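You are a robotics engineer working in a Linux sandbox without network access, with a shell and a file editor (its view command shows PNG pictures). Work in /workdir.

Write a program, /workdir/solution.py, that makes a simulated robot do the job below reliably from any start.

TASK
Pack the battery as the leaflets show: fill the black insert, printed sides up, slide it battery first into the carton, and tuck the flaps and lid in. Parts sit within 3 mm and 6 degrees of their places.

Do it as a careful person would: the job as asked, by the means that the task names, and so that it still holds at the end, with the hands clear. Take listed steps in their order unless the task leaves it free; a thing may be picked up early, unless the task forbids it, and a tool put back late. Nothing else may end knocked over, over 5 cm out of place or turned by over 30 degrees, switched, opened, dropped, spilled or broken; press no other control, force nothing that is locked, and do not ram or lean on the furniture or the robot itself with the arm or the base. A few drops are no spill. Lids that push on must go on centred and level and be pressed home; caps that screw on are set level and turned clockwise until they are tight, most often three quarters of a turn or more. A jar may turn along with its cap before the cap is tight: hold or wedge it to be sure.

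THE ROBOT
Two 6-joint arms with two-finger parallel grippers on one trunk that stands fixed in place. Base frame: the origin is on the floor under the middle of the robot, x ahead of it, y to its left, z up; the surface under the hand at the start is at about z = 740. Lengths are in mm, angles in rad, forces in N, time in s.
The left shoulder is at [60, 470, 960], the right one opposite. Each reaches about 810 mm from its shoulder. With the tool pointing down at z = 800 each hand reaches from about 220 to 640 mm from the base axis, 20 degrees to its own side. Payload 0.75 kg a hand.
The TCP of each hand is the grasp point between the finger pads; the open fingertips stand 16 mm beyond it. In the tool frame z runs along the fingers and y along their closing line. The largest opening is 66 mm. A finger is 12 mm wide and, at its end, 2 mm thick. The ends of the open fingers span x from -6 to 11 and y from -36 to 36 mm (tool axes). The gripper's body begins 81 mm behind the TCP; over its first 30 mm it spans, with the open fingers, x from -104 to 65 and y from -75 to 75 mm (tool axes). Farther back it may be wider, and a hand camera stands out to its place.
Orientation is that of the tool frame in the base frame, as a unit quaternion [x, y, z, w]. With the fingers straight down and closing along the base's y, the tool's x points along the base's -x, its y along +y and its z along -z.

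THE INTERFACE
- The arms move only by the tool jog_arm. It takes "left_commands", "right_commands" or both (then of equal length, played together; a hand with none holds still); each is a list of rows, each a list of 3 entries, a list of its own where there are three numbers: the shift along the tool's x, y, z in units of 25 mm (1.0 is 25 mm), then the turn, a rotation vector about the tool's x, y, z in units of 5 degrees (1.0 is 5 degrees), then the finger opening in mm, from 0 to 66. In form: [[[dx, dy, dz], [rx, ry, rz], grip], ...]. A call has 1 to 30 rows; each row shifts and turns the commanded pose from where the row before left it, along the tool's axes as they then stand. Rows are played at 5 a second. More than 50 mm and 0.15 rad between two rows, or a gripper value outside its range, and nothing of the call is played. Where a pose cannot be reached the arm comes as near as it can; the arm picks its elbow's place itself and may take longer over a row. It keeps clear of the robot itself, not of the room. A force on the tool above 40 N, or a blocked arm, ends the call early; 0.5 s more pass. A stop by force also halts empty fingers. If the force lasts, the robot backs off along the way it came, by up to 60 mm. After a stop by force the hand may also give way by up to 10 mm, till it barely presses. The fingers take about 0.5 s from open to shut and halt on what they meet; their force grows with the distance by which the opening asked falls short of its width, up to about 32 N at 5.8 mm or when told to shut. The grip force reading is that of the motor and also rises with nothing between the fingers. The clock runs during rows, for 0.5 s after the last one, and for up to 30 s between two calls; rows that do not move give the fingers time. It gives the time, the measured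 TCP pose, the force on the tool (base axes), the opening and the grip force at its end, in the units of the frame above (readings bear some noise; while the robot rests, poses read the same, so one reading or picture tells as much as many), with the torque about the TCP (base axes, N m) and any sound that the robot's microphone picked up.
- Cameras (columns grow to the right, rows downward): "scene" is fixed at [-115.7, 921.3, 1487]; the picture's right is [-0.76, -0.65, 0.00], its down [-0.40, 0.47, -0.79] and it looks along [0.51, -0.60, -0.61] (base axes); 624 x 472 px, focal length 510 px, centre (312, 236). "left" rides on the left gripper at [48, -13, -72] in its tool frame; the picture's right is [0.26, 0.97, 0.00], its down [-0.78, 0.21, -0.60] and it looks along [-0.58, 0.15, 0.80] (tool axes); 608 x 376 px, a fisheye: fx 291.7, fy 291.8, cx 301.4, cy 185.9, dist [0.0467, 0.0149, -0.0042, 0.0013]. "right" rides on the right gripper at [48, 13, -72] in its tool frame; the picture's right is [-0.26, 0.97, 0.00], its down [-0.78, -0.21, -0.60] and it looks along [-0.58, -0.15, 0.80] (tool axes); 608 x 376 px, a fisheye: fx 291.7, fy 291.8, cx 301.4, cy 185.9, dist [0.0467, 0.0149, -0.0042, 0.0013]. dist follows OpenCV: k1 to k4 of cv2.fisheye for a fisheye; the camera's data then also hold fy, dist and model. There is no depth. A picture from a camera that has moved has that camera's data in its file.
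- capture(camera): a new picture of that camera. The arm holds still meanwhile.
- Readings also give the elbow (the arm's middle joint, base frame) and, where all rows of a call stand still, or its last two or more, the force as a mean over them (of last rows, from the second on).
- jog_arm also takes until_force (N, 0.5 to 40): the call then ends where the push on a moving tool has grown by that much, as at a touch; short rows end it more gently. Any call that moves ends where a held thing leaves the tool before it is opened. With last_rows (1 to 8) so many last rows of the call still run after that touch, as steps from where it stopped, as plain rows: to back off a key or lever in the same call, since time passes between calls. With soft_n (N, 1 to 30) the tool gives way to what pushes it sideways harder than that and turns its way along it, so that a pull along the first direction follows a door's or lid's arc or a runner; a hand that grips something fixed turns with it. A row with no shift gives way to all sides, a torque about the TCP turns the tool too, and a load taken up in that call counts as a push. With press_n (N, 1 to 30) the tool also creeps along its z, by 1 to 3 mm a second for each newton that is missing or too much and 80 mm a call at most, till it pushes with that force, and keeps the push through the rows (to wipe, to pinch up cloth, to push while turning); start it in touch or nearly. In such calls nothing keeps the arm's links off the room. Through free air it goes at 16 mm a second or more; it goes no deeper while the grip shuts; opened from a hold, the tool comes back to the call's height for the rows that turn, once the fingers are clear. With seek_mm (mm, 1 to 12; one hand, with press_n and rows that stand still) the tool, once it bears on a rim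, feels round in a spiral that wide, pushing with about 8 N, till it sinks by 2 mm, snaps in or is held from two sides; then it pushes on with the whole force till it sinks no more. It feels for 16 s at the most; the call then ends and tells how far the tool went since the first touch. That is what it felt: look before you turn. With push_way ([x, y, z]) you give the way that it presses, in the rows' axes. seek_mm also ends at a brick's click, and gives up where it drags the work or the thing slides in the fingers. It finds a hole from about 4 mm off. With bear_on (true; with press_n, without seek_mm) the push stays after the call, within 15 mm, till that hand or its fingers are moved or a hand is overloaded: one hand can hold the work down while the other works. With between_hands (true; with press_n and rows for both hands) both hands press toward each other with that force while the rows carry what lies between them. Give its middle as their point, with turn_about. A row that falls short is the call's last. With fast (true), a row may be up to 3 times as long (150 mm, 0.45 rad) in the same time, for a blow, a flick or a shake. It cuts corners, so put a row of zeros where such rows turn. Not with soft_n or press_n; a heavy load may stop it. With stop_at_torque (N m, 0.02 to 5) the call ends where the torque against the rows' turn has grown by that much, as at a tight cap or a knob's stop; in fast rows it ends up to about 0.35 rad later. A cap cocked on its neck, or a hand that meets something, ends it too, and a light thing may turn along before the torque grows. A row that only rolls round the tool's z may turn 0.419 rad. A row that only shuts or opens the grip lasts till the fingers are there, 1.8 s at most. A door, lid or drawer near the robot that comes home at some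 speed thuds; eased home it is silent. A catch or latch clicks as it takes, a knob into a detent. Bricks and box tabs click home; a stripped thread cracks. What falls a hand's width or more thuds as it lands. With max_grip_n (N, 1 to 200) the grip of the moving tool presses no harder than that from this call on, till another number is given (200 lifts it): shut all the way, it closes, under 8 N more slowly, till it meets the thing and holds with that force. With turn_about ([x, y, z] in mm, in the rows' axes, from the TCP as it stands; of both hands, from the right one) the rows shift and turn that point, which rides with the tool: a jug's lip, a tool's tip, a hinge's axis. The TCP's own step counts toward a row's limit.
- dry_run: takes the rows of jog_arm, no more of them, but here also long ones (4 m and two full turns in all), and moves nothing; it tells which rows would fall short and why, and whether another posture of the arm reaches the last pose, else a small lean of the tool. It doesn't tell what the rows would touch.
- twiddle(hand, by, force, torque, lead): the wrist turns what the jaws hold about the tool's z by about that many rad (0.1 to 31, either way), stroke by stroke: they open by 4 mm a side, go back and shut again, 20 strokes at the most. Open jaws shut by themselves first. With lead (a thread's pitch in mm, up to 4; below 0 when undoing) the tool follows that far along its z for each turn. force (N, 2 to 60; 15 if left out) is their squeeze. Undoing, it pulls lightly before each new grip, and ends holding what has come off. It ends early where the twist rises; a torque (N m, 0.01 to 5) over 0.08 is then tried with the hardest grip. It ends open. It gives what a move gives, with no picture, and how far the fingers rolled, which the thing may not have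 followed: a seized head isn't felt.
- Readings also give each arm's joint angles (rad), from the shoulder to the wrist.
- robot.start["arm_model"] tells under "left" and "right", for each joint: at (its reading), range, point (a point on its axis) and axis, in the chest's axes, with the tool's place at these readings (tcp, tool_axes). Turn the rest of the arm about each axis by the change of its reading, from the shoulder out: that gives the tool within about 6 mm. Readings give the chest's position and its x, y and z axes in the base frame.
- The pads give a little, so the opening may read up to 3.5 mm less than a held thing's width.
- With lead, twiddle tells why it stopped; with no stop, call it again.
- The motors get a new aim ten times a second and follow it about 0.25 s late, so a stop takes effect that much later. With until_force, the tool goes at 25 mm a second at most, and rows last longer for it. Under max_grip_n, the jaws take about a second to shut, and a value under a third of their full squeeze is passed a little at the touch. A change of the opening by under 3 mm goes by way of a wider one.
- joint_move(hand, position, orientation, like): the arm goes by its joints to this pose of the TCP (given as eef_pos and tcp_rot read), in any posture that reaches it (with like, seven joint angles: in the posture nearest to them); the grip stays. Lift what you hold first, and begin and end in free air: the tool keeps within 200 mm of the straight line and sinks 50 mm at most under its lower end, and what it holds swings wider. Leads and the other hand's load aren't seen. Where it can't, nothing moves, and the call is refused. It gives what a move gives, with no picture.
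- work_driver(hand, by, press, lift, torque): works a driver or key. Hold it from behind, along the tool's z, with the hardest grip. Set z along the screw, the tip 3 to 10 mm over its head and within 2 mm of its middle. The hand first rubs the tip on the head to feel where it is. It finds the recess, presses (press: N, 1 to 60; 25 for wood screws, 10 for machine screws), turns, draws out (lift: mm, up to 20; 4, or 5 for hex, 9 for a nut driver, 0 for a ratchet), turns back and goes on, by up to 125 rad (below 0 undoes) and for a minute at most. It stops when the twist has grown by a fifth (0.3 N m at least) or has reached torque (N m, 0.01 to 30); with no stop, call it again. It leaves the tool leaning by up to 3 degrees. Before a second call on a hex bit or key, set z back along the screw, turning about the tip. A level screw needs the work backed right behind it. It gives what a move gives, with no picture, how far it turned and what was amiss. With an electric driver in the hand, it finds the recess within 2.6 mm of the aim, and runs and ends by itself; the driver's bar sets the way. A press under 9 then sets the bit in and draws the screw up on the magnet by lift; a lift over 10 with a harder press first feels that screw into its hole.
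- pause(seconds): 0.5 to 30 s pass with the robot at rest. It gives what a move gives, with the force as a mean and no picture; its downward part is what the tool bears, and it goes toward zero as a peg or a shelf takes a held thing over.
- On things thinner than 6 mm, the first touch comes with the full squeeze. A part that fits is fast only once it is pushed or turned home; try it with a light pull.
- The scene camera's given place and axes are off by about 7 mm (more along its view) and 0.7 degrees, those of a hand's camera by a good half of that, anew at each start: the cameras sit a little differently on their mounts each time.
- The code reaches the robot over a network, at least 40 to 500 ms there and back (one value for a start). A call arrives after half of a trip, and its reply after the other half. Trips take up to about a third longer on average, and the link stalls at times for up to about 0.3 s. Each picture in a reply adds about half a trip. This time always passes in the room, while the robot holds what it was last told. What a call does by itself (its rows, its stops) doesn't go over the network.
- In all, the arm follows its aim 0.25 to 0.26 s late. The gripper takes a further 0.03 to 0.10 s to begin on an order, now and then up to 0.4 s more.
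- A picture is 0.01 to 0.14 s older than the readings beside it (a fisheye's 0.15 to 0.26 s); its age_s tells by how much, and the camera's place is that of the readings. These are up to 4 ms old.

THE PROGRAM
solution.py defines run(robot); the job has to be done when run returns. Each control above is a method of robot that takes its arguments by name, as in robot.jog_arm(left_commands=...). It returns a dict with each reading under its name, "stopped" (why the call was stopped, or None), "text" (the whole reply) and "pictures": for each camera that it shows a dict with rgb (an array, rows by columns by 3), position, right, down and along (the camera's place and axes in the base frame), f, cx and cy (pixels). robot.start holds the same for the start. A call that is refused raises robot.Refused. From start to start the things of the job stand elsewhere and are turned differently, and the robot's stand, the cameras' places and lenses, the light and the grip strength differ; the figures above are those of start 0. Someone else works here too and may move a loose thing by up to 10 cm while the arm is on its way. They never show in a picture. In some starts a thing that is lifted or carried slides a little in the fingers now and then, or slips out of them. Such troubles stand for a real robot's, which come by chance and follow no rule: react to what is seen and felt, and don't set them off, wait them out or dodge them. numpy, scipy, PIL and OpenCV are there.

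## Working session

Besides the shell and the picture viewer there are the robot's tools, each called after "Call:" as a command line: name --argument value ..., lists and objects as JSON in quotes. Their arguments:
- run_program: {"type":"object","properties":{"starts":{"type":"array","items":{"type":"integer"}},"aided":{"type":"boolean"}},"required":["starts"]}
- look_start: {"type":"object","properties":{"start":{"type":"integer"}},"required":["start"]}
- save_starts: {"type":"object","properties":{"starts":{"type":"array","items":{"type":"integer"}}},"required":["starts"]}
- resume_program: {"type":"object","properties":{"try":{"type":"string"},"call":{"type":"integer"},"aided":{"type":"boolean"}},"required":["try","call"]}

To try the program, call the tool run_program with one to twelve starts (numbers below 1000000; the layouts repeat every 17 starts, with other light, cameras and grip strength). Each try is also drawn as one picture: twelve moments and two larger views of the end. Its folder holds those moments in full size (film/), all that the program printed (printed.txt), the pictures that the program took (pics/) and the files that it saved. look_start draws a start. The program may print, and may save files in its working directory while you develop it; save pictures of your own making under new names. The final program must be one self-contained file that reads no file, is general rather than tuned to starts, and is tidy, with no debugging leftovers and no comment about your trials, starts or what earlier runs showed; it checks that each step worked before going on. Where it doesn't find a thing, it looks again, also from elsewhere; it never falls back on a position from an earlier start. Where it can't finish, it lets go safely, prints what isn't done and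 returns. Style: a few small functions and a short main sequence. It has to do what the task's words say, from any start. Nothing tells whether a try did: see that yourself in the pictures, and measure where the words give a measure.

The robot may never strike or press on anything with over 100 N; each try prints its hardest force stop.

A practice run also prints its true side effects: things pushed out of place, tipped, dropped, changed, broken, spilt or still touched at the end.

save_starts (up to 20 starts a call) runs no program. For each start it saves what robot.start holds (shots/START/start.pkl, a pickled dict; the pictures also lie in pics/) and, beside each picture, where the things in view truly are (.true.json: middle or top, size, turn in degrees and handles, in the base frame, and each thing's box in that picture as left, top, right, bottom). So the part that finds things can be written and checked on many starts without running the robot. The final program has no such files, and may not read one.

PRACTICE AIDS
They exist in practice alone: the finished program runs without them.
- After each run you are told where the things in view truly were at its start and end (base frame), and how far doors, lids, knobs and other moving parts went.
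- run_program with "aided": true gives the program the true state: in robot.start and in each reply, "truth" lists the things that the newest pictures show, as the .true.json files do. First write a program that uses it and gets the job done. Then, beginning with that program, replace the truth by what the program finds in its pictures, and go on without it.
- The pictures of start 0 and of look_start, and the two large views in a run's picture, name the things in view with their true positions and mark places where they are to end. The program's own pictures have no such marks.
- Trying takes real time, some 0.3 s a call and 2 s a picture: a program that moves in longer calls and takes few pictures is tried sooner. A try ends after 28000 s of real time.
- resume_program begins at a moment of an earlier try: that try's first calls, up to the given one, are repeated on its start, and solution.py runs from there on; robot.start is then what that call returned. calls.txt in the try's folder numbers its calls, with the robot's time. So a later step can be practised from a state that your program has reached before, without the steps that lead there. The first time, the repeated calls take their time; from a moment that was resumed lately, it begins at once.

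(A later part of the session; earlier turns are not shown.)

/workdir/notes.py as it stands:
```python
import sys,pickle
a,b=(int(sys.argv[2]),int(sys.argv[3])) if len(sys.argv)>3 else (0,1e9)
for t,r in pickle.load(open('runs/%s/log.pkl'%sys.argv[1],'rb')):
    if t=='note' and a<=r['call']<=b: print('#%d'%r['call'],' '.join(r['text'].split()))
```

Call:
run_program --starts '[3038,3044,3045,3046,3047,3048,3049,3050,3051,3052,3053,3054]' --aided true

```text
start 3038: the program ran to its end; ended at 558 s after 274 calls; force stops 0; side effects: none; picture: runs/113_start3038/film.png
truly, at the start (base frame, mm): pocket insert middle [301.0, 131.0, 747.0], turned -65.0 degrees; replacement battery middle [521.0, 231.0, 762.0], turned -92.0 degrees; warranty booklet middle [515.0, 41.0, 761.0], turned -92.0 degrees; adhesive strip pack middle [488.0, 132.0, 761.0], turned -92.0 degrees; adhesive strip pack middle [548.0, 130.0, 761.0], turned -92.0 degrees; open battery carton middle [370.0, 440.0, 780.0], turned 180.0 degrees; tuck tongue middle [370.0, 316.0, 768.0], turned to 80.0 degrees (shut -20.0, open 90.0); dust flap middle [426.0, 332.0, 781.0], turned to 105.0 degrees (shut 0.0, open 150.0); carton lid middle [370.0, 331.0, 769.0], turned to 100.0 degrees (shut 0.0, open 175.0); parts rest middle [518.0, 141.0, 750.0], turned -92.0 degrees; leaflet middle [689.0, 35.0, 873.0], turned -90.0 degrees; white cell nest middle [525.0, -338.0, 746.0], turned -90.0 degrees
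truly, at the end (base frame, mm): open battery carton middle [369.0, 440.0, 780.0], turned 180.0 degrees; tuck tongue middle [369.0, 344.0, 788.0], turned to -7.1 degrees (shut -20.0, open 90.0); carton lid middle [369.0, 338.0, 780.0], turned to 11.1 degrees (shut 0.0, open 175.0); blue cell nest middle [525.0, -423.0, 746.0], turned -90.0 degrees; yellow cell nest middle [525.0, -508.0, 746.0], turned -90.0 degrees; white cell nest middle [525.0, -338.0, 746.0], turned -90.0 degrees; short sample battery middle [675.0, -425.0, 762.0], turned 0.0 degrees; leaflet middle [712.0, 483.0, 873.0], turned -94.0 degrees; long sample battery middle [675.0, -503.0, 762.0], turned 0.0 degrees; slim sample battery middle [675.0, -347.0, 762.0], turned 0.0 degrees; cell rest middle [675.0, -425.0, 750.0], turned -90.0 degrees; parts rest middle [518.0, 141.0, 750.0], turned -92.0 degrees
truly, parts that move: tuck tongue turns from -20 (shut) to 90 (open) degrees: 80 at the start, -25 to 80.1 on the way, -7.1 at the end; dust flap turns from 0 (shut) to 150 (open) degrees: 105 at the start, 5.6 to 105 on the way, 5.6 at the end; carton lid turns from 0 (shut) to 175 (open) degrees: 100 at the start, -0 to 100.3 on the way, 11.1 at the end; dust flap turns from 0 (shut) to 150 (open) degrees: 105 at the start, 1.7 to 105 on the way, 1.7 at the end; dust flap turns from 0 (shut) to 150 (open) degrees: 105 at the start, 105 to 105 on the way, 105 at the end; dust flap turns from 0 (shut) to 150 (open) degrees: 105 at the start, 105 to 105 on the way, 105 at the end; dust flap turns from 0 (shut) to 150 (open) degrees: 105 at the start, -0 to 105 on the way, 5.6 at the end; dust flap turns from 0 (shut) to 150 (open) degrees: 105 at the start, -0 to 105 on the way, 5.6 at the end
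#97 Trying again: the strip pack does not lie in its pocket
#125 Trying again: the booklet does not lie in its pocket
#272 The battery is packed.
END insert [367.0, 439.0, 779.0] -90.0 0 | batt [-40.   0.   9.] y0 t0 | book [49.  0.  8.] y0 t0 | stri [ 50. -17.   5.] y0 t0

start 3044: the program ran to its end; ended at 554 s after 269 calls; force stops 0; side effects: none; picture: runs/113_start3044/film.png
truly, at the start (base frame, mm): pocket insert middle [335.0, 31.0, 747.0], turned -99.0 degrees; replacement battery middle [479.0, 58.0, 762.0], turned -88.0 degrees; warranty booklet middle [487.0, -132.0, 761.0], turned -88.0 degrees; adhesive strip pack middle [453.0, -43.0, 761.0], turned -88.0 degrees; adhesive strip pack middle [513.0, -41.0, 761.0], turned -88.0 degrees; open battery carton middle [370.0, 340.0, 780.0], turned 180.0 degrees; tuck tongue middle [370.0, 216.0, 768.0], turned to 80.0 degrees (shut -20.0, open 90.0); carton lid middle [370.0, 231.0, 769.0], turned to 100.0 degrees (shut 0.0, open 175.0); dust flap middle [426.0, 232.0, 781.0], turned to 105.0 degrees (shut 0.0, open 150.0); parts rest middle [483.0, -32.0, 750.0], turned -88.0 degrees; white cell nest middle [525.0, -438.0, 746.0], turned -90.0 degrees; leaflet middle [675.0, -81.0, 873.0], turned -88.0 degrees; blue cell nest middle [525.0, -523.0, 746.0], turned -90.0 degrees; slim sample battery middle [675.0, -447.0, 762.0], turned 0.0 degrees
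truly, at the end (base frame, mm): open battery carton middle [369.0, 340.0, 780.0], turned -180.0 degrees; tuck tongue middle [369.0, 244.0, 788.0], turned to -7.1 degrees (shut -20.0, open 90.0); carton lid middle [369.0, 238.0, 780.0], turned to 11.2 degrees (shut 0.0, open 175.0); white cell nest middle [525.0, -438.0, 746.0], turned -90.0 degrees; blue cell nest middle [525.0, -523.0, 746.0], turned -90.0 degrees; yellow cell nest middle [525.0, -608.0, 746.0], turned -90.0 degrees; slim sample battery middle [675.0, -447.0, 762.0], turned 0.0 degrees; short sample battery middle [675.0, -525.0, 762.0], turned 0.0 degrees; cell rest middle [675.0, -525.0, 750.0], turned -90.0 degrees; leaflet middle [736.0, 385.0, 873.0], turned -91.0 degrees; folded red t-shirt middle [420.0, 798.0, 769.0], turned -89.0 degrees; long sample battery middle [675.0, -603.0, 762.0], turned 0.0 degrees
truly, parts that move: tuck tongue turns from -20 (shut) to 90 (open) degrees: 80 at the start, -25 to 80.1 on the way, -7.1 at the end; carton lid turns from 0 (shut) to 175 (open) degrees: 100 at the start, -0 to 100.8 on the way, 11.2 at the end; dust flap turns from 0 (shut) to 150 (open) degrees: 105 at the start, 105 to 105 on the way, 105 at the end; dust flap turns from 0 (shut) to 150 (open) degrees: 105 at the start, 105 to 105 on the way, 105 at the end; dust flap turns from 0 (shut) to 150 (open) degrees: 105 at the start, -0 to 105 on the way, 5.6 at the end; dust flap turns from 0 (shut) to 150 (open) degrees: 105 at the start, -0 to 105 on the way, 5.6 at the end; dust flap turns from 0 (shut) to 150 (open) degrees: 105 at the start, 105 to 105 on the way, 105 at the end; dust flap turns from 0 (shut) to 150 (open) degrees: 105 at the start, 105 to 105 on the way, 105 at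 the end
#267 The battery is packed.
END insert [369.0, 340.0, 779.0] -89.0 0 | batt [-39.  -0.   9.] y0 t0 | book [51.  0.  8.] y0 t0

start 3045: the program ran to its end; ended at 538 s after 268 calls; force stops 0; side effects: none; picture: runs/113_start3045/film.png
truly, at the start (base frame, mm): pocket insert middle [345.0, -54.0, 747.0], turned 83.0 degrees; replacement battery middle [489.0, 77.0, 762.0], turned -93.0 degrees; warranty booklet middle [480.0, -113.0, 761.0], turned -93.0 degrees; adhesive strip pack middle [454.0, -22.0, 761.0], turned -93.0 degrees; adhesive strip pack middle [514.0, -25.0, 761.0], turned -93.0 degrees; open battery carton middle [370.0, 440.0, 780.0], turned 180.0 degrees; parts rest middle [485.0, -13.0, 750.0], turned -93.0 degrees; white cell nest middle [525.0, -338.0, 746.0], turned -90.0 degrees; tuck tongue middle [370.0, 316.0, 768.0], turned to 80.0 degrees (shut -20.0, open 90.0); carton lid middle [370.0, 331.0, 769.0], turned to 100.0 degrees (shut 0.0, open 175.0); dust flap middle [426.0, 332.0, 781.0], turned to 105.0 degrees (shut 0.0, open 150.0); blue cell nest middle [525.0, -423.0, 746.0], turned -90.0 degrees; slim sample battery middle [675.0, -347.0, 762.0], turned 0.0 degrees; yellow cell nest middle [525.0, -508.0, 746.0], turned -90.0 degrees; leaflet middle [721.0, 26.0, 873.0], turned -90.0 degrees; short sample battery middle [675.0, -425.0, 762.0], turned 0.0 degrees
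truly, at the end (base frame, mm): open battery carton middle [371.0, 440.0, 780.0], turned 180.0 degrees; tuck tongue middle [371.0, 344.0, 788.0], turned to -7.1 degrees (shut -20.0, open 90.0); carton lid middle [371.0, 338.0, 780.0], turned to 11.1 degrees (shut 0.0, open 175.0); leaflet middle [603.0, 482.0, 873.0], turned -97.0 degrees; blue cell nest middle [525.0, -423.0, 746.0], turned -90.0 degrees; yellow cell nest middle [525.0, -508.0, 746.0], turned -90.0 degrees; white cell nest middle [525.0, -338.0, 746.0], turned -90.0 degrees; short sample battery middle [675.0, -425.0, 762.0], turned 0.0 degrees; long sample battery middle [675.0, -503.0, 762.0], turned 0.0 degrees; slim sample battery middle [675.0, -347.0, 762.0], turned 0.0 degrees; cell rest middle [675.0, -425.0, 750.0], turned -90.0 degrees
truly, parts that move: tuck tongue turns from -20 (shut) to 90 (open) degrees: 80 at the start, -25 to 80.1 on the way, -7.1 at the end; carton lid turns from 0 (shut) to 175 (open) degrees: 100 at the start, -0 to 100.2 on the way, 11.1 at the end; dust flap turns from 0 (shut) to 150 (open) degrees: 105 at the start, 5.6 to 105 on the way, 5.6 at the end; dust flap turns from 0 (shut) to 150 (open) degrees: 105 at the start, -0 to 105 on the way, 5.6 at the end; dust flap turns from 0 (shut) to 150 (open) degrees: 105 at the start, 105 to 105 on the way, 105 at the end; dust flap turns from 0 (shut) to 150 (open) degrees: 105 at the start, 105 to 105 on the way, 105 at the end; dust flap turns from 0 (shut) to 150 (open) degrees: 105 at the start, 105 to 105 on the way, 105 at the end; dust flap turns from 0 (shut) to 150 (open) degrees: 105 at the start, 105 to 105 on the way, 105 at the end
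#266 The battery is packed.
END insert [370.0, 440.0, 779.0] -89.0 0 | batt [-40.  -0.   9.] y0 t0 | book [51.  0.  8.] y0 t0

start 3046: the program ran to its end; ended at 527 s after 280 calls; force stops 0; side effects: none; picture: runs/113_start3046/film.png
truly, at the start (base frame, mm): pocket insert middle [255.0, 59.0, 747.0], turned -95.0 degrees; replacement battery middle [392.0, 47.0, 762.0], turned -79.0 degrees; warranty booklet middle [430.0, -139.0, 761.0], turned -79.0 degrees; adhesive strip pack middle [383.0, -57.0, 761.0], turned -79.0 degrees; adhesive strip pack middle [441.0, -45.0, 761.0], turned -79.0 degrees; open battery carton middle [320.0, 340.0, 780.0], turned 180.0 degrees; dust flap middle [376.0, 232.0, 781.0], turned to 105.0 degrees (shut 0.0, open 150.0); tuck tongue middle [320.0, 216.0, 768.0], turned to 80.0 degrees (shut -20.0, open 90.0); carton lid middle [320.0, 231.0, 769.0], turned to 100.0 degrees (shut 0.0, open 175.0); dust flap middle [264.0, 232.0, 781.0], turned to 105.0 degrees (shut 0.0, open 150.0); parts rest middle [410.0, -41.0, 750.0], turned -79.0 degrees; white cell nest middle [475.0, -438.0, 746.0], turned -90.0 degrees; leaflet middle [672.0, -74.0, 873.0], turned -90.0 degrees; blue cell nest middle [475.0, -523.0, 746.0], turned -90.0 degrees; slim sample battery middle [625.0, -447.0, 762.0], turned 0.0 degrees; leaflet middle [655.0, 375.0, 873.0], turned -82.0 degrees
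truly, at the end (base frame, mm): open battery carton middle [320.0, 340.0, 780.0], turned 180.0 degrees; tuck tongue middle [320.0, 244.0, 788.0], turned to -7.1 degrees (shut -20.0, open 90.0); white cell nest middle [475.0, -438.0, 746.0], turned -90.0 degrees; carton lid middle [320.0, 238.0, 780.0], turned to 11.1 degrees (shut 0.0, open 175.0); blue cell nest middle [475.0, -523.0, 746.0], turned -90.0 degrees; yellow cell nest middle [475.0, -608.0, 746.0], turned -90.0 degrees; leaflet middle [655.0, 375.0, 873.0], turned -82.0 degrees; slim sample battery middle [625.0, -447.0, 762.0], turned 0.0 degrees; short sample battery middle [625.0, -525.0, 762.0], turned 0.0 degrees; cell rest middle [625.0, -525.0, 750.0], turned -90.0 degrees; long sample battery middle [625.0, -603.0, 762.0], turned 0.0 degrees; folded red t-shirt middle [370.0, 798.0, 769.0], turned -89.0 degrees; folded grey t-shirt middle [366.0, 788.0, 749.0], turned -91.0 degrees
truly, parts that move: dust flap turns from 0 (shut) to 150 (open) degrees: 105 at the start, 32.4 to 105 on the way, 36.9 at the end; tuck tongue turns from -20 (shut) to 90 (open) degrees: 80 at the start, -25 to 80 on the way, -7.1 at the end; carton lid turns from 0 (shut) to 175 (open) degrees: 100 at the start, -0 to 100.2 on the way, 11.1 at the end; dust flap turns from 0 (shut) to 150 (open) degrees: 105 at the start, -0 to 105 on the way, 5.6 at the end; dust flap turns from 0 (shut) to 150 (open) degrees: 105 at the start, 5.6 to 105 on the way, 5.6 at the end; dust flap turns from 0 (shut) to 150 (open) degrees: 105 at the start, 1.7 to 105 on the way, 1.7 at the end; dust flap turns from 0 (shut) to 150 (open) degrees: 105 at the start, 105 to 105 on the way, 105 at the end; dust flap turns from 0 (shut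) to 150 (open) degrees: 105 at the start, -0 to 105 on the way, 5.6 at the end
#278 The battery is packed.
END insert [320.0, 340.0, 779.0] -91.0 0 | batt [-40.  -1.   9.] y0 t0 | book [49. -0.  8.] y0 t0

start 3047: the program ran to its end; ended at 513 s after 254 calls; force stops 0; side effects: none; picture: runs/113_start3047/film.png
truly, at the start (base frame, mm): pocket insert middle [242.0, 241.0, 747.0], turned -99.0 degrees; replacement battery middle [450.0, 200.0, 762.0], turned -91.0 degrees; warranty booklet middle [447.0, 10.0, 761.0], turned -91.0 degrees; adhesive strip pack middle [419.0, 101.0, 761.0], turned -91.0 degrees; adhesive strip pack middle [479.0, 100.0, 761.0], turned -91.0 degrees; open battery carton middle [320.0, 490.0, 780.0], turned 180.0 degrees; dust flap middle [376.0, 382.0, 781.0], turned to 105.0 degrees (shut 0.0, open 150.0); dust flap middle [264.0, 382.0, 781.0], turned to 105.0 degrees (shut 0.0, open 150.0); tuck tongue middle [320.0, 366.0, 768.0], turned to 80.0 degrees (shut -20.0, open 90.0); carton lid middle [320.0, 381.0, 769.0], turned to 100.0 degrees (shut 0.0, open 175.0); parts rest middle [449.0, 110.0, 750.0], turned -91.0 degrees; leaflet middle [673.0, 528.0, 873.0], turned -101.0 degrees; white cell nest middle [475.0, -288.0, 746.0], turned -90.0 degrees; leaflet middle [675.0, 70.0, 873.0], turned -90.0 degrees
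truly, at the end (base frame, mm): open battery carton middle [320.0, 490.0, 780.0], turned 180.0 degrees; tuck tongue middle [320.0, 394.0, 788.0], turned to -7.2 degrees (shut -20.0, open 90.0); carton lid middle [320.0, 388.0, 780.0], turned to 11.3 degrees (shut 0.0, open 175.0); yellow cell nest middle [475.0, -458.0, 746.0], turned -90.0 degrees; blue cell nest middle [475.0, -373.0, 746.0], turned -90.0 degrees; white cell nest middle [475.0, -288.0, 746.0], turned -90.0 degrees; long sample battery middle [625.0, -453.0, 762.0], turned 0.0 degrees; short sample battery middle [625.0, -375.0, 762.0], turned 0.0 degrees; cell rest middle [625.0, -375.0, 750.0], turned -90.0 degrees; leaflet middle [673.0, 528.0, 873.0], turned -101.0 degrees; slim sample battery middle [625.0, -297.0, 762.0], turned 0.0 degrees; parts rest middle [449.0, 110.0, 750.0], turned -91.0 degrees
truly, parts that move: dust flap turns from 0 (shut) to 150 (open) degrees: 105 at the start, 1.7 to 105 on the way, 1.7 at the end; dust flap turns from 0 (shut) to 150 (open) degrees: 105 at the start, -0 to 105 on the way, 5.6 at the end; tuck tongue turns from -20 (shut) to 90 (open) degrees: 80 at the start, -25 to 80 on the way, -7.2 at the end; carton lid turns from 0 (shut) to 175 (open) degrees: 100 at the start, -0 to 100.1 on the way, 11.3 at the end; dust flap turns from 0 (shut) to 150 (open) degrees: 105 at the start, 105 to 105 on the way, 105 at the end; dust flap turns from 0 (shut) to 150 (open) degrees: 105 at the start, 105 to 105 on the way, 105 at the end; dust flap turns from 0 (shut) to 150 (open) degrees: 105 at the start, 105 to 105 on the way, 105 at the end; dust flap turns from 0 (shut) to 150 (open) degrees: 105 at the start, 105 to 105 on the way, 105 at the end
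#252 The battery is packed.
END insert [318.0, 489.0, 779.0] -90.0 0 | book [50.  0.  8.] y0 t0 | stri [50. 18.  5.] y0 t0

start 3048: the program ran to its end; ended at 425 s after 241 calls; force stops 0; side effects: none; picture: runs/113_start3048/film.png
truly, at the start (base frame, mm): pocket insert middle [331.0, 127.0, 747.0], turned -102.0 degrees; replacement battery middle [490.0, 247.0, 762.0], turned -91.0 degrees; warranty booklet middle [486.0, 57.0, 761.0], turned -91.0 degrees; adhesive strip pack middle [458.0, 148.0, 761.0], turned -91.0 degrees; adhesive strip pack middle [518.0, 147.0, 761.0], turned -91.0 degrees; open battery carton middle [420.0, 440.0, 780.0], turned 180.0 degrees; dust flap middle [364.0, 332.0, 781.0], turned to 105.0 degrees (shut 0.0, open 150.0); carton lid middle [420.0, 331.0, 769.0], turned to 100.0 degrees (shut 0.0, open 175.0); tuck tongue middle [420.0, 316.0, 768.0], turned to 80.0 degrees (shut -20.0, open 90.0); dust flap middle [476.0, 332.0, 781.0], turned to 105.0 degrees (shut 0.0, open 150.0); parts rest middle [488.0, 157.0, 750.0], turned -91.0 degrees; leaflet middle [728.0, 488.0, 873.0], turned -88.0 degrees
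truly, at the end (base frame, mm): open battery carton middle [419.0, 440.0, 780.0], turned -180.0 degrees; tuck tongue middle [419.0, 344.0, 788.0], turned to -7.4 degrees (shut -20.0, open 90.0); carton lid middle [419.0, 338.0, 780.0], turned to 11.6 degrees (shut 0.0, open 175.0); blue cell nest middle [575.0, -423.0, 746.0], turned -90.0 degrees; yellow cell nest middle [575.0, -508.0, 746.0], turned -90.0 degrees; white cell nest middle [575.0, -338.0, 746.0], turned -90.0 degrees; parts rest middle [488.0, 157.0, 750.0], turned -91.0 degrees; leaflet middle [728.0, 488.0, 873.0], turned -88.0 degrees
truly, parts that move: dust flap turns from 0 (shut) to 150 (open) degrees: 105 at the start, 1.7 to 105 on the way, 5.7 at the end; carton lid turns from 0 (shut) to 175 (open) degrees: 100 at the start, -0 to 100.2 on the way, 11.6 at the end; tuck tongue turns from -20 (shut) to 90 (open) degrees: 80 at the start, -25 to 80.1 on the way, -7.4 at the end; dust flap turns from 0 (shut) to 150 (open) degrees: 105 at the start, 105 to 105 on the way, 105 at the end; dust flap turns from 0 (shut) to 150 (open) degrees: 105 at the start, 5.7 to 105 on the way, 5.7 at the end; dust flap turns from 0 (shut) to 150 (open) degrees: 105 at the start, -0 to 105 on the way, 5.7 at the end; dust flap turns from 0 (shut) to 150 (open) degrees: 105 at the start, -0 to 105 on the way, 42.6 at the end; dust flap turns from 0 (shut) to 150 (open) degrees: 105 at the start, 105 to 105 on the way, 105 at the end
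#239 The battery is packed.
END insert [420.0, 439.0, 779.0] -91.0 0 | book [50.  1.  8.] y0 t0

start 3049: the program ran to its end; ended at 480 s after 262 calls; force stops 0; side effects: none; picture: runs/113_start3049/film.png
truly, at the start (base frame, mm): pocket insert middle [270.0, 175.0, 747.0], turned -78.0 degrees; replacement battery middle [421.0, 94.0, 762.0], turned -87.0 degrees; warranty booklet middle [429.0, -95.0, 761.0], turned -87.0 degrees; adhesive strip pack middle [395.0, -7.0, 761.0], turned -87.0 degrees; adhesive strip pack middle [455.0, -4.0, 761.0], turned -87.0 degrees; open battery carton middle [320.0, 390.0, 780.0], turned 180.0 degrees; dust flap middle [376.0, 282.0, 781.0], turned to 105.0 degrees (shut 0.0, open 150.0); tuck tongue middle [320.0, 266.0, 768.0], turned to 80.0 degrees (shut -20.0, open 90.0); carton lid middle [320.0, 281.0, 769.0], turned to 100.0 degrees (shut 0.0, open 175.0); dust flap middle [264.0, 282.0, 781.0], turned to 105.0 degrees (shut 0.0, open 150.0); parts rest middle [425.0, 4.0, 750.0], turned -87.0 degrees; leaflet middle [615.0, -35.0, 873.0], turned -95.0 degrees; leaflet middle [633.0, 426.0, 873.0], turned -88.0 degrees
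truly, at the end (base frame, mm): open battery carton middle [320.0, 390.0, 780.0], turned 180.0 degrees; tuck tongue middle [320.0, 294.0, 788.0], turned to -7.3 degrees (shut -20.0, open 90.0); carton lid middle [320.0, 288.0, 780.0], turned to 11.4 degrees (shut 0.0, open 175.0); white cell nest middle [475.0, -388.0, 746.0], turned -90.0 degrees; blue cell nest middle [475.0, -473.0, 746.0], turned -90.0 degrees; yellow cell nest middle [475.0, -558.0, 746.0], turned -90.0 degrees; leaflet middle [633.0, 426.0, 873.0], turned -88.0 degrees; slim sample battery middle [625.0, -397.0, 762.0], turned 0.0 degrees; short sample battery middle [625.0, -475.0, 762.0], turned 0.0 degrees; cell rest middle [625.0, -475.0, 750.0], turned -90.0 degrees; long sample battery middle [625.0, -553.0, 762.0], turned 0.0 degrees
truly, parts that move: dust flap turns from 0 (shut) to 150 (open) degrees: 105 at the start, -0 to 105 on the way, 5.7 at the end; tuck tongue turns from -20 (shut) to 90 (open) degrees: 80 at the start, -25 to 80.1 on the way, -7.3 at the end; carton lid turns from 0 (shut) to 175 (open) degrees: 100 at the start, -0 to 100.2 on the way, 11.4 at the end; dust flap turns from 0 (shut) to 150 (open) degrees: 105 at the start, -0 to 105 on the way, 5.7 at the end; dust flap turns from 0 (shut) to 150 (open) degrees: 105 at the start, 5.7 to 105 on the way, 5.7 at the end; dust flap turns from 0 (shut) to 150 (open) degrees: 105 at the start, 105 to 105 on the way, 105 at the end; dust flap turns from 0 (shut) to 150 (open) degrees: 105 at the start, 105 to 105 on the way, 105 at the end; dust flap turns from 0 (shut) to 150 (open) degrees: 105 at the start, 105 to 105 on the way, 105 at the end
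#260 The battery is packed.
END insert [319.0, 389.0, 779.0] -90.0 0 | batt [-41.   0.   9.] y1 t0 | book [49. -0.  8.] y0 t0

start 3050: the program ran to its end; ended at 207 s after 54 calls; force stops 0; side effects: none; picture: runs/113_start3050/film.png
truly, at the start (base frame, mm): pocket insert middle [237.0, 213.0, 747.0], turned -111.0 degrees; replacement battery middle [449.0, 154.0, 762.0], turned -88.0 degrees; warranty booklet middle [457.0, -35.0, 761.0], turned -88.0 degrees; adhesive strip pack middle [423.0, 53.0, 761.0], turned -88.0 degrees; adhesive strip pack middle [483.0, 56.0, 761.0], turned -88.0 degrees; open battery carton middle [320.0, 490.0, 780.0], turned 180.0 degrees; dust flap middle [376.0, 382.0, 781.0], turned to 105.0 degrees (shut 0.0, open 150.0); leaflet middle [549.0, 523.0, 873.0], turned -97.0 degrees; carton lid middle [320.0, 381.0, 769.0], turned to 100.0 degrees (shut 0.0, open 175.0); tuck tongue middle [320.0, 366.0, 768.0], turned to 80.0 degrees (shut -20.0, open 90.0); parts rest middle [452.0, 65.0, 750.0], turned -88.0 degrees; dust flap middle [264.0, 382.0, 781.0], turned to 105.0 degrees (shut 0.0, open 150.0); white cell nest middle [475.0, -288.0, 746.0], turned -90.0 degrees; leaflet middle [656.0, 64.0, 873.0], turned -86.0 degrees; blue cell nest middle [475.0, -373.0, 746.0], turned -90.0 degrees; slim sample battery middle [625.0, -297.0, 762.0], turned 0.0 degrees
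truly, at the end (base frame, mm): pocket insert middle [237.0, 213.0, 747.0], turned -111.0 degrees; replacement battery middle [449.0, 154.0, 762.0], turned -88.0 degrees; warranty booklet middle [457.0, -35.0, 761.0], turned -88.0 degrees; adhesive strip pack middle [423.0, 53.0, 761.0], turned -88.0 degrees; adhesive strip pack middle [483.0, 56.0, 761.0], turned -88.0 degrees; open battery carton middle [320.0, 490.0, 780.0], turned 180.0 degrees; parts rest middle [452.0, 65.0, 750.0], turned -88.0 degrees; leaflet middle [656.0, 64.0, 873.0], turned -86.0 degrees; yellow cell nest middle [475.0, -458.0, 746.0], turned -90.0 degrees; blue cell nest middle [475.0, -373.0, 746.0], turned -90.0 degrees; white cell nest middle [475.0, -288.0, 746.0], turned -90.0 degrees; long sample battery middle [625.0, -453.0, 762.0], turned 0.0 degrees; short sample battery middle [625.0, -375.0, 762.0], turned 0.0 degrees; cell rest middle [625.0, -375.0, 750.0], turned -90.0 degrees; slim sample battery middle [625.0, -297.0, 762.0], turned 0.0 degrees; dust flap middle [376.0, 382.0, 781.0], turned to 105.0 degrees (shut 0.0, open 150.0)
truly, parts that move: dust flap turns from 0 (shut) to 150 (open) degrees: 105 at the start, 105 to 105 on the way, 105 at the end; carton lid turns from 0 (shut) to 175 (open) degrees: 100 at the start, 100 to 100 on the way, 100 at the end; tuck tongue turns from -20 (shut) to 90 (open) degrees: 80 at the start, 80 to 80 on the way, 80 at the end; dust flap turns from 0 (shut) to 150 (open) degrees: 105 at the start, 105 to 105 on the way, 105 at the end; dust flap turns from 0 (shut) to 150 (open) degrees: 105 at the start, 105 to 105 on the way, 105 at the end
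#33 Trying again: the strip pack is out of reach
#34 Trying again: the strip pack is out of reach
#35 Trying again: the strip pack is out of reach
#36 Trying again: the strip pack is out of reach
#37 Trying again: the strip pack is out of reach
#38 Trying again: the strip pack is out of reach
#39 Trying again: the strip pack is out of reach
#40 Trying again: the strip pack is out of reach
#41 Trying again: the strip pack is out of reach
#42 Trying again: the strip pack is out of reach
#43 Trying again: the strip pack is out of reach
#44 Trying again: the strip pack is out of reach
#45 Trying again: the strip pack is out of reach
#46 Trying again: the strip pack is out of reach
#47 Trying again: the strip pack is out of reach
#48 Trying again: the strip pack is out of reach
#49 Trying again: the strip pack is out of reach
#50 Trying again: the strip pack is out of reach
#51 Trying again: the strip pack is out of reach
#52 Not done: load carton (the strip pack is out of reach)
END insert [237.0, 213.0, 747.0] -111.0 0 | batt [-21. 219.  22.] y23 t0 | book [153. 294.  21.] y23 t0 | stri [ 83. 231.  21.] y23 t0 | stri [ 58. 286.  21.] y23 t0

start 3051: the program ran to its end; ended at 632 s after 319 calls; force stops 0; side effects: none; picture: runs/113_start3051/film.png
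truly, at the start (base frame, mm): pocket insert middle [302.0, 167.0, 747.0], turned -88.0 degrees; replacement battery middle [444.0, 164.0, 762.0], turned -84.0 degrees; warranty booklet middle [463.0, -25.0, 761.0], turned -84.0 degrees; adhesive strip pack middle [424.0, 61.0, 761.0], turned -84.0 degrees; adhesive strip pack middle [484.0, 68.0, 761.0], turned -84.0 degrees; open battery carton middle [370.0, 490.0, 780.0], turned 180.0 degrees; parts rest middle [453.0, 75.0, 750.0], turned -84.0 degrees; dust flap middle [314.0, 382.0, 781.0], turned to 105.0 degrees (shut 0.0, open 150.0); dust flap middle [426.0, 382.0, 781.0], turned to 105.0 degrees (shut 0.0, open 150.0); tuck tongue middle [370.0, 366.0, 768.0], turned to 80.0 degrees (shut -20.0, open 90.0); carton lid middle [370.0, 381.0, 769.0], turned to 100.0 degrees (shut 0.0, open 175.0); white cell nest middle [525.0, -288.0, 746.0], turned -90.0 degrees; leaflet middle [704.0, 69.0, 873.0], turned -93.0 degrees; blue cell nest middle [525.0, -373.0, 746.0], turned -90.0 degrees; leaflet middle [646.0, 530.0, 873.0], turned -86.0 degrees
truly, at the end (base frame, mm): open battery carton middle [369.0, 490.0, 780.0], turned 180.0 degrees; tuck tongue middle [369.0, 394.0, 788.0], turned to -7.4 degrees (shut -20.0, open 90.0); carton lid middle [369.0, 388.0, 780.0], turned to 11.5 degrees (shut 0.0, open 175.0); yellow cell nest middle [525.0, -458.0, 746.0], turned -90.0 degrees; blue cell nest middle [525.0, -373.0, 746.0], turned -90.0 degrees; white cell nest middle [525.0, -288.0, 746.0], turned -90.0 degrees; leaflet middle [646.0, 530.0, 873.0], turned -86.0 degrees; long sample battery middle [675.0, -453.0, 762.0], turned 0.0 degrees; short sample battery middle [675.0, -375.0, 762.0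], turned 0.0 degrees; cell rest middle [675.0, -375.0, 750.0], turned -90.0 degrees; slim sample battery middle [675.0, -297.0, 762.0], turned 0.0 degrees
truly, parts that move: dust flap turns from 0 (shut) to 150 (open) degrees: 105 at the start, -0 to 105 on the way, 5.7 at the end; dust flap turns from 0 (shut) to 150 (open) degrees: 105 at the start, 105 to 105 on the way, 105 at the end; tuck tongue turns from -20 (shut) to 90 (open) degrees: 80 at the start, -25 to 80.1 on the way, -7.4 at the end; carton lid turns from 0 (shut) to 175 (open) degrees: 100 at the start, -0 to 100.2 on the way, 11.5 at the end; dust flap turns from 0 (shut) to 150 (open) degrees: 105 at the start, 5.7 to 105 on the way, 5.7 at the end; dust flap turns from 0 (shut) to 150 (open) degrees: 105 at the start, -0 to 105 on the way, 5.7 at the end; dust flap turns from 0 (shut) to 150 (open) degrees: 105 at the start, 35.7 to 105 on the way, 35.7 at the end; dust flap turns from 0 (shut) to 150 (open) degrees: 105 at the start, 1.7 to 105 on the way, 1.7 at the end
#214 Trying again: row 8 (left hand): the held thing left the tool
#317 The battery is packed.
END insert [367.0, 489.0, 779.0] -90.0 0 | batt [-40.   0.   9.] y0 t0 | book [50.  0.  8.] y0 t0

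start 3052: the program ran to its end; ended at 625 s after 292 calls; force stops 0; side effects: none; picture: runs/113_start3052/film.png
truly, at the start (base frame, mm): pocket insert middle [248.0, -57.0, 747.0], turned -103.0 degrees; replacement battery middle [434.0, 79.0, 762.0], turned -95.0 degrees; warranty booklet middle [417.0, -110.0, 761.0], turned -95.0 degrees; adhesive strip pack middle [395.0, -18.0, 761.0], turned -95.0 degrees; adhesive strip pack middle [455.0, -23.0, 761.0], turned -95.0 degrees; open battery carton middle [320.0, 340.0, 780.0], turned 180.0 degrees; tuck tongue middle [320.0, 216.0, 768.0], turned to 80.0 degrees (shut -20.0, open 90.0); dust flap middle [376.0, 232.0, 781.0], turned to 105.0 degrees (shut 0.0, open 150.0); carton lid middle [320.0, 231.0, 769.0], turned to 100.0 degrees (shut 0.0, open 175.0); dust flap middle [264.0, 232.0, 781.0], turned to 105.0 degrees (shut 0.0, open 150.0); parts rest middle [426.0, -10.0, 750.0], turned -95.0 degrees; leaflet middle [650.0, -89.0, 873.0], turned -89.0 degrees; leaflet middle [629.0, 370.0, 873.0], turned -90.0 degrees
truly, at the end (base frame, mm): open battery carton middle [319.0, 340.0, 780.0], turned 180.0 degrees; tuck tongue middle [319.0, 244.0, 788.0], turned to -7.0 degrees (shut -20.0, open 90.0); white cell nest middle [475.0, -438.0, 746.0], turned -90.0 degrees; carton lid middle [319.0, 238.0, 780.0], turned to 11.0 degrees (shut 0.0, open 175.0); blue cell nest middle [475.0, -523.0, 746.0], turned -90.0 degrees; yellow cell nest middle [475.0, -608.0, 746.0], turned -90.0 degrees; leaflet middle [629.0, 370.0, 873.0], turned -90.0 degrees; slim sample battery middle [625.0, -447.0, 762.0], turned 0.0 degrees; short sample battery middle [625.0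, -525.0, 762.0], turned 0.0 degrees; cell rest middle [625.0, -525.0, 750.0], turned -90.0 degrees; long sample battery middle [625.0, -603.0, 762.0], turned 0.0 degrees; folded red t-shirt middle [370.0, 798.0, 769.0], turned -89.0 degrees; folded grey t-shirt middle [366.0, 788.0, 749.0], turned -91.0 degrees
truly, parts that move: tuck tongue turns from -20 (shut) to 90 (open) degrees: 80 at the start, -25 to 80 on the way, -7 at the end; dust flap turns from 0 (shut) to 150 (open) degrees: 105 at the start, 105 to 105 on the way, 105 at the end; carton lid turns from 0 (shut) to 175 (open) degrees: 100 at the start, -0 to 100.2 on the way, 11 at the end; dust flap turns from 0 (shut) to 150 (open) degrees: 105 at the start, -0 to 105 on the way, 42.5 at the end; dust flap turns from 0 (shut) to 150 (open) degrees: 105 at the start, 105 to 105 on the way, 105 at the end; dust flap turns from 0 (shut) to 150 (open) degrees: 105 at the start, 105 to 105 on the way, 105 at the end; dust flap turns from 0 (shut) to 150 (open) degrees: 105 at the start, 5.5 to 105 on the way, 5.5 at the end; dust flap turns from 0 (shut) to 150 (open) degrees: 105 at the start, -0 to 105 on the way, 5.5 at the end
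#290 The battery is packed.
END insert [320.0, 340.0, 779.0] -90.0 0 | batt [-40.   0.   9.] y0 t0 | book [51.  0.  8.] y0 t0

start 3053: the program ran to its end; ended at 1386 s after 662 calls; force stops 0; side effects: none; picture: runs/113_start3053/film.png
truly, at the start (base frame, mm): pocket insert middle [338.0, 189.0, 747.0], turned -79.0 degrees; replacement battery middle [542.0, 271.0, 762.0], turned -105.0 degrees; warranty booklet middle [493.0, 88.0, 761.0], turned -105.0 degrees; adhesive strip pack middle [487.0, 182.0, 761.0], turned -105.0 degrees; adhesive strip pack middle [545.0, 167.0, 761.0], turned -105.0 degrees; open battery carton middle [420.0, 490.0, 780.0], turned 180.0 degrees; carton lid middle [420.0, 381.0, 769.0], turned to 100.0 degrees (shut 0.0, open 175.0); tuck tongue middle [420.0, 366.0, 768.0], turned to 80.0 degrees (shut -20.0, open 90.0); parts rest middle [519.0, 184.0, 750.0], turned -105.0 degrees; white cell nest middle [575.0, -288.0, 746.0], turned -90.0 degrees; leaflet middle [735.0, 521.0, 873.0], turned -90.0 degrees; leaflet middle [745.0, 73.0, 873.0], turned -93.0 degrees
truly, at the end (base frame, mm): open battery carton middle [420.0, 490.0, 780.0], turned -180.0 degrees; tuck tongue middle [420.0, 394.0, 788.0], turned to -7.2 degrees (shut -20.0, open 90.0); carton lid middle [420.0, 388.0, 780.0], turned to 11.3 degrees (shut 0.0, open 175.0); yellow cell nest middle [575.0, -458.0, 746.0], turned -90.0 degrees; blue cell nest middle [575.0, -373.0, 746.0], turned -90.0 degrees; white cell nest middle [575.0, -288.0, 746.0], turned -90.0 degrees; parts rest middle [519.0, 184.0, 750.0], turned -105.0 degrees; leaflet middle [735.0, 521.0, 873.0], turned -90.0 degrees
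truly, parts that move: carton lid turns from 0 (shut) to 175 (open) degrees: 100 at the start, -0 to 139.3 on the way, 11.3 at the end; tuck tongue turns from -20 (shut) to 90 (open) degrees: 80 at the start, -25 to 95 on the way, -7.2 at the end; dust flap turns from 0 (shut) to 150 (open) degrees: 105 at the start, 1.7 to 105 on the way, 5.6 at the end; dust flap turns from 0 (shut) to 150 (open) degrees: 105 at the start, -0 to 105 on the way, 1.7 at the end; dust flap turns from 0 (shut) to 150 (open) degrees: 105 at the start, 105 to 105 on the way, 105 at the end; dust flap turns from 0 (shut) to 150 (open) degrees: 105 at the start, -0 to 105 on the way, 44.1 at the end; dust flap turns from 0 (shut) to 150 (open) degrees: 105 at the start, 105 to 105 on the way, 105 at the end; dust flap turns from 0 (shut) to 150 (open) degrees: 105 at the start, 105 to 105 on the way, 105 at the end
#164 Trying again: row 9 (left hand): the held thing left the tool
#198 Trying again: the insert was not found
#227 Trying again: the insert was not found
#256 Trying again: the insert was not found
#287 Trying again: the booklet is not held
#317 Trying again: the booklet is not held
#378 Trying again: row 5 (left hand): the held thing left the tool
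#426 Trying again: the booklet does not lie in its pocket
#452 Trying again: the insert is not where it was
#627 Trying again: the lid is not tucked in
#639 Trying again: the lid is not tucked in
#647 Trying again: row 4 (left hand): the held thing left the tool
#660 The battery is packed.
END insert [418.0, 491.0, 779.0] -90.0 0 | batt [-39.   0.   9.] y0 t0 | book [50.  1.  8.] y0 t0 | stri [ 50. -17.   5.] y0 t0

start 3054: the program ran to its end; ended at 605 s after 301 calls; force stops 0; side effects: none; picture: runs/113_start3054/film.png
truly, at the start (base frame, mm): pocket insert middle [389.0, -64.0, 747.0], turned 91.0 degrees; replacement battery middle [568.0, 184.0, 762.0], turned -96.0 degrees; warranty booklet middle [548.0, -5.0, 761.0], turned -96.0 degrees; adhesive strip pack middle [528.0, 88.0, 761.0], turned -96.0 degrees; adhesive strip pack middle [587.0, 81.0, 761.0], turned -96.0 degrees; open battery carton middle [470.0, 390.0, 780.0], turned 180.0 degrees; dust flap middle [414.0, 282.0, 781.0], turned to 105.0 degrees (shut 0.0, open 150.0); tuck tongue middle [470.0, 266.0, 768.0], turned to 80.0 degrees (shut -20.0, open 90.0); carton lid middle [470.0, 281.0, 769.0], turned to 100.0 degrees (shut 0.0, open 175.0); dust flap middle [526.0, 282.0, 781.0], turned to 105.0 degrees (shut 0.0, open 150.0); parts rest middle [559.0, 94.0, 750.0], turned -96.0 degrees
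truly, at the end (base frame, mm): open battery carton middle [469.0, 390.0, 780.0], turned -180.0 degrees; tuck tongue middle [469.0, 294.0, 788.0], turned to -7.2 degrees (shut -20.0, open 90.0); carton lid middle [469.0, 288.0, 780.0], turned to 11.2 degrees (shut 0.0, open 175.0); white cell nest middle [625.0, -388.0, 746.0], turned -90.0 degrees; blue cell nest middle [625.0, -473.0, 746.0], turned -90.0 degrees; yellow cell nest middle [625.0, -558.0, 746.0], turned -90.0 degrees
truly, parts that move: dust flap turns from 0 (shut) to 150 (open) degrees: 105 at the start, -0 to 105 on the way, 36.7 at the end; tuck tongue turns from -20 (shut) to 90 (open) degrees: 80 at the start, -25 to 80.1 on the way, -7.2 at the end; carton lid turns from 0 (shut) to 175 (open) degrees: 100 at the start, -0 to 100.3 on the way, 11.2 at the end; dust flap turns from 0 (shut) to 150 (open) degrees: 105 at the start, 105 to 105 on the way, 105 at the end; dust flap turns from 0 (shut) to 150 (open) degrees: 105 at the start, 5.6 to 105 on the way, 5.6 at the end; dust flap turns from 0 (shut) to 150 (open) degrees: 105 at the start, -0 to 105 on the way, 5.6 at the end; dust flap turns from 0 (shut) to 150 (open) degrees: 105 at the start, 1.7 to 105 on the way, 5.6 at the end
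#299 The battery is packed.
END insert [469.0, 389.0, 779.0] -91.0 0 | book [50. -1.  8.] y0 t0 | stri [ 48. -18.   5.] y0 t0
```

```bash
cd /workdir && python3 notes.py 113_start3050 | head -70
```

```text
#3 track l carton True 1.00 174/174 [ 0.01 0. 5.69 -0.03 0.49 -0.01]
#3 track l carton True 1.00 174/174 [ 0.01 0.01 0. -0.08 0.13 -0.03]
#5 track l carton True 1.00 250/250 [-2.81 -7.65 -0.34 -0.29 -0.02 -0.41]
#7 track l carton True 0.97 143/146 [-1.42 -2.92 0.9 -0.2 0.26 -0.04]
#8 track l carton True 0.97 143/146 [-0.29 -0.49 0.18 -0.06 0.05 -0. ]
#8 track l insert True 0.99 143/144 [-0.01 -0.01 -2.01 -0.01 0.19 0. ]
#8 track l insert True 0.99 145/146 [ 0.17 0.03 -0.55 0.04 -0.01 0.06]
#9 track l carton True 0.99 144/145 [-0.62 -0.2 0.24 -0.04 0.04 0.07]
#9 track l insert True 0.99 145/146 [ 0.09 0.2 -0.67 0.03 -0.01 0.08]
#11 track l carton True 0.71 44/56 [-3.8 2.98 -0.44 0.05 -0.01 -0.94]
#11 track l insert True 0.99 176/177 [-4.38 -2.78 -2.78 -0.21 0.16 -0.01]
#11 track l parts rest True 0.92 45/48 [ 0.01 -0.05 0. -0.01 -0.01 -0.04]
#11 track l parts rest True 0.92 45/48 [ 0.01 -0.01 0. -0.01 -0.01 0. ]
#12 track l insert True 0.99 172/173 [-0.37 -0.09 0.09 -0.01 -0.06 0.02]
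#12 track l parts rest True 0.92 45/48 [ 0.32 -0.4 0. -0.01 -0.01 -0.1 ]
#14 track l carton True 0.92 109/114 [-2.1 -1.01 -1.58 -0.18 -0.35 -0.06]
#14 track l insert True 0.99 133/134 [-0.64 -1.33 -3.13 -0.19 0.3 -0.36]
#14 track l parts rest False 0.67 41/60 [-5.6 3.86 -0. -0. -0. 0.16]
#16 track l insert True 1.00 155/155 [-0.26 -0.19 0.34 0.13 -0.05 0.09]
#16 track l parts rest False 0.70 48/66 [-6.54 2.3 0.01 -0. 0. 0.03]
#18 track l insert True 1.00 149/149 [-3.22 -0.71 0.1 -0.19 -0.03 0.2 ]
#18 track l parts rest False 0.78 43/55 [-8.29 -0.22 0.03 0.01 -0. 0. ]
#18 track l strip pack True 1.00 146/146 [-0. -0. 2.07 0.15 -0.17 -0.01]
#18 track l strip pack True 1.00 146/146 [-0.19 -0.07 0.94 0.06 -0.08 0.01]
#19 track l insert True 1.00 149/149 [-0.36 -0.03 -0.06 -0.06 -0.04 0.08]
#19 track l parts rest False 0.78 43/55 [-8.06 -0.32 0.01 0. -0. -0. ]
#21 track l parts rest False 0.40 18/24 [-8.76 -4.27 0.07 -0.01 0. 0.24]
#21 track l strip pack True 1.00 146/146 [ 0. -0. 2.04 0.16 -0.16 0.01]
#21 track l strip pack True 1.00 146/146 [-0.03 0.05 0.75 0.05 -0.05 0.01]
#22 track l parts rest False 0.42 19/25 [-7.88 -3.39 0.05 -0.01 0. 0.17]
#24 track l insert True 0.98 179/181 [ 0.61 -0.07 -1.29 -0. -0.01 -0.05]
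#24 track l parts rest False 0.65 43/66 [-6.92 3.41 0.03 -0.01 0. 0.05]
#26 track l insert True 1.00 61/61 [-4.24 -2.15 0.53 -0.02 0.04 -0.05]
#26 track l parts rest False 0.40 18/37 [-0. 0.3 -0. 0. -0. -0.23]
#28 track l insert True 1.00 158/158 [ 1.75 4.38 0.42 0.33 -0.06 0.22]
#28 track l parts rest False 0.71 49/68 [-6.14 2.27 0.01 -0.01 0.01 0.01]
#30 track l insert True 1.00 150/150 [-1.56 -1.35 0.3 -0.22 -0.05 0.11]
#30 track l parts rest False 0.75 43/57 [-8.01 -0.23 0.04 0.02 -0.01 -0.06]
#32 track l booklet True 1.00 164/164 [ 0. -0. 2.36 0.15 -0.18 0. ]
#32 track l booklet True 1.00 164/164 [ 0.01 -0. 0.13 -0. -0.01 -0. ]
#33 track l battery True 0.92 195/208 [ 0.01 0. 0.43 0.05 0.01 -0. ]
#33 track l battery True 0.92 195/208 [ 0.13 0.03 0.24 0.03 -0.01 0.01]
#33 PRINT Trying again: the strip pack is out of reach
#34 track l strip pack True 1.00 146/146 [-0.04 -0.07 -0.29 -0.81 0.76 -0.11]
#34 track l strip pack True 1.00 146/146 [-0.03 -0.06 -0.27 -0.64 0.46 -0.05]
#34 ADOPT strip pack True [414.6 51.11 760.81 -1.34 2.67 -88.42] -> [414.53 51.15 760.54 -2.16 3.39 -88.55] astray
#34 PRINT Trying again: the strip pack is out of reach
#35 track l strip pack True 1.00 146/146 [-0.04 -0.1 -0.41 -1.05 0.85 -0.09]
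#35 track l strip pack True 1.00 146/146 [-0.03 -0.08 -0.34 -0.89 0.52 -0.04]
#35 ADOPT strip pack True [414.3 51.44 760. -1.74 3.02 -88.52] -> [414.21 51.49 759.62 -2.79 3.8 -88.63] astray
#35 PRINT Trying again: the strip pack is out of reach
#36 track l strip pack True 1.00 146/146 [-0.04 -0.1 -0.44 -1.05 0.88 -0.1 ]
#36 track l strip pack True 1.00 146/146 [-0.03 -0.05 -0.23 -0.73 0.51 -0.04]
#36 ADOPT strip pack True [414.18 51.65 759.55 -1.6 2.92 -88.56] -> [414.09 51.69 759.19 -2.6 3.71 -88.67] astray
#36 PRINT Trying again: the strip pack is out of reach
#37 track l strip pack True 1.00 146/146 [-0.04 -0.13 -0.55 -1.39 1.2 -0.12]
#37 track l strip pack True 1.00 146/146 [-0.05 -0.08 -0.41 -1.04 0.96 -0.09]
#37 ADOPT strip pack True [414.13 51.79 759.4 -1.98 3.59 -88.71] -> [414.03 51.83 758.99 -3.23 4.6 -88.85] astray
#37 PRINT Trying again: the strip pack is out of reach
#38 track l strip pack True 1.00 146/146 [-0.04 -0.1 -0.41 -1.35 0.89 -0.07]
#38 track l strip pack True 1.00 146/146 [-0.03 -0.07 -0.3 -1.04 0.65 -0.07]
#38 ADOPT strip pack True [414.1 51.83 759.17 -2.06 3.19 -88.49] -> [414.01 51.87 758.82 -3.35 4.04 -88.61] astray
#38 PRINT Trying again: the strip pack is out of reach
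#39 track l strip pack True 1.00 146/146 [-0.04 -0.11 -0.47 -1.33 0.89 -0.08]
#39 track l strip pack True 1.00 146/146 [-0.02 -0.06 -0.25 -1.05 0.58 -0.05]
#39 ADOPT strip pack True [414.09 51.9 758.97 -1.98 3.32 -88.55] -> [414. 51.95 758.6 -3.26 4.13 -88.65] astray
#39 PRINT Trying again: the strip pack is out of reach
#40 track l strip pack True 1.00 146/146 [-0.03 -0.08 -0.37 -0.84 0.74 -0.06]
#40 track l strip pack True 1.00 146/146 [-0.03 -0.06 -0.24 -0.74 0.54 -0.07]
#40 ADOPT strip pack True [414.12 51.93 758.83 -1.46 3.07 -88.57] -> [414.04 51.97 758.51 -2.32 3.8 -88.66] astrayException ignored on flushing sys.stdout:
BrokenPipeError: [Errno 32] Broken pipe
```

```bash
cd /workdir && cat src/e_grips.py
```

```text
# ---------------------------------------------------------------- choosing an arm and a grip

TABLE, PEDESTALS, FIXTURE = 740, 760.5, 770.5       # the heights at which things lie
PLATFORM = 188, 844                                 # the front and top of the robot's own stand, with a margin
LEAFLETS = 72, .36                                  # how near behind the rest's middle they may stand, and their slope
HAND = np.array([(x, y * side, z) for side in (1, -1) for x, y, z in (
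    (-21, 75, 81), (28, 75, 81), (-65, 30, 70), (-45, 30, 70), (60, 25, 97), (118, 25, 111), (-21, 65, 41))])
FINGERTIP = np.vstack([[(-4.8, 0, -.5), (4.8, 0, .3), (-4.8, 3, -.7)], np.linspace((-4.8, 1.6, -.7), (-10.3, 13.2, 27), 19),
                       np.linspace((4.8, 3, .3), (14.4, 3.4, 27), 7)])
AT_EASE = 15                                        # the most that easy reach counts for
Grip = namedtuple("Grip", "hand awkwardness width opening force")


def grips(middle, pitches, shifts, width, openings, force, awkwardness=0):
    """Grips across the y of a pose, with the hand turned round, set off along the thing, leaning or less open."""
    return [Grip(middle @ pose(yaw=turn) @ pose(shift, 0, 4.8 * abs(np.sin(np.radians(pitch))), pitch=pitch),
                 awkwardness + abs(pitch - 6) * (.25 if pitch >= 0 else .4) + .2 * abs(shift) + (shift < 0) + 3 * (opening < openings[0]),
                 width, opening, force) for turn in (0, 180) for shift in shifts for pitch in pitches for opening in openings]


LEANS = (-20, -10, 0, 10, 20, 27, 33, 38)
GRIPS = {STRIP: grips(pose(z=-1.8), LEANS, (0, 12, -12), 26, (40, 32), 10) + grips(pose(z=-1.8, yaw=90), LEANS, (0,), 48, (62, 54), 10, 22),
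         BOOKLET: grips(pose(z=-1, yaw=90), LEANS, (0, 12, 24, -24), 56, (66, 61), 10),
         BATTERY: grips(pose(z=-1.5), LEANS[1:5], (0, 20, -20), 37, (51, 43), 15),
         INSERT: grips(pose(12.3, 0, 9.2, yaw=90), LEANS[:5], (0, 10, -10), 16.6, (26,), 200)}
FULL_GRIPS = grips(pose(12.3, 0, 9.2, yaw=90), (0, 5, 10), (0,), 16.6, (26,), 200)
TAIL_GRIPS = grips(pose(86.5, 0, 9.2, yaw=90), (0, 5, 10, 20), (0,), 14.1, (24,), 200)
RUBS = grips(pose(yaw=90), (0, 10, 20), (0,), 0, (0,), 0) + grips(pose(), (0, 10, 20), (0,), 0, (0,), 0)
CIRCLES = [pose(z=-4)] + [pose(7 * np.cos(turn), 7 * np.sin(turn), -4) for turn in np.arange(25) * np.pi / 3]
CONTENTS = [(STRIP, pose(10, -30, 20.5), pose(50, -17.5, 4.2)), (STRIP, pose(10, 30, 20.5), pose(50, 17.5, 4.2)),
            (BOOKLET, pose(100, 0, 20.5), pose(50, 0, 7.2)), (BATTERY, pose(-90, 0, 20.5), pose(-40.2, 0, 7.1))]


def fingertips(width, opening):
    """The points that the fingertips pass between two widths."""
    return np.vstack([(FINGERTIP + [0, gap / 2, 0]) * [1, side, 1] for gap in np.linspace(width, opening, 4) for side in (1, -1)])


def ease(arm, hand, rest):
    """How well an arm reaches a pose and the air over it; at -inf it doesn't."""
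    x, _, z = apply(hand, HAND).T
    behind = apply(inv(rest.pose) @ hand, HAND)[:, 1]
    room = np.min([np.maximum(x - PLATFORM[0], z - PLATFORM[1]), z - PEDESTALS - 8,
                   LEAFLETS[0] + LEAFLETS[1] * (z - TABLE) - behind + 5])
    slack = arm.slack(hand, up(hand, 35)) if room > 0 else 0
    return min(100 * slack, 8 + room, AT_EASE) if slack > .015 else -np.inf


def apart(a, b, gap):
    """Whether the outlines of two things leave a gap."""
    def box(thing):
        return thing.pose[:2, 3].tolist(), (thing.shape.size[:2] + float(gap)).tolist(), heading(thing.pose)
    return cv2.rotatedRectangleIntersection(box(a), box(b))[0] == cv2.INTERSECT_NONE
```

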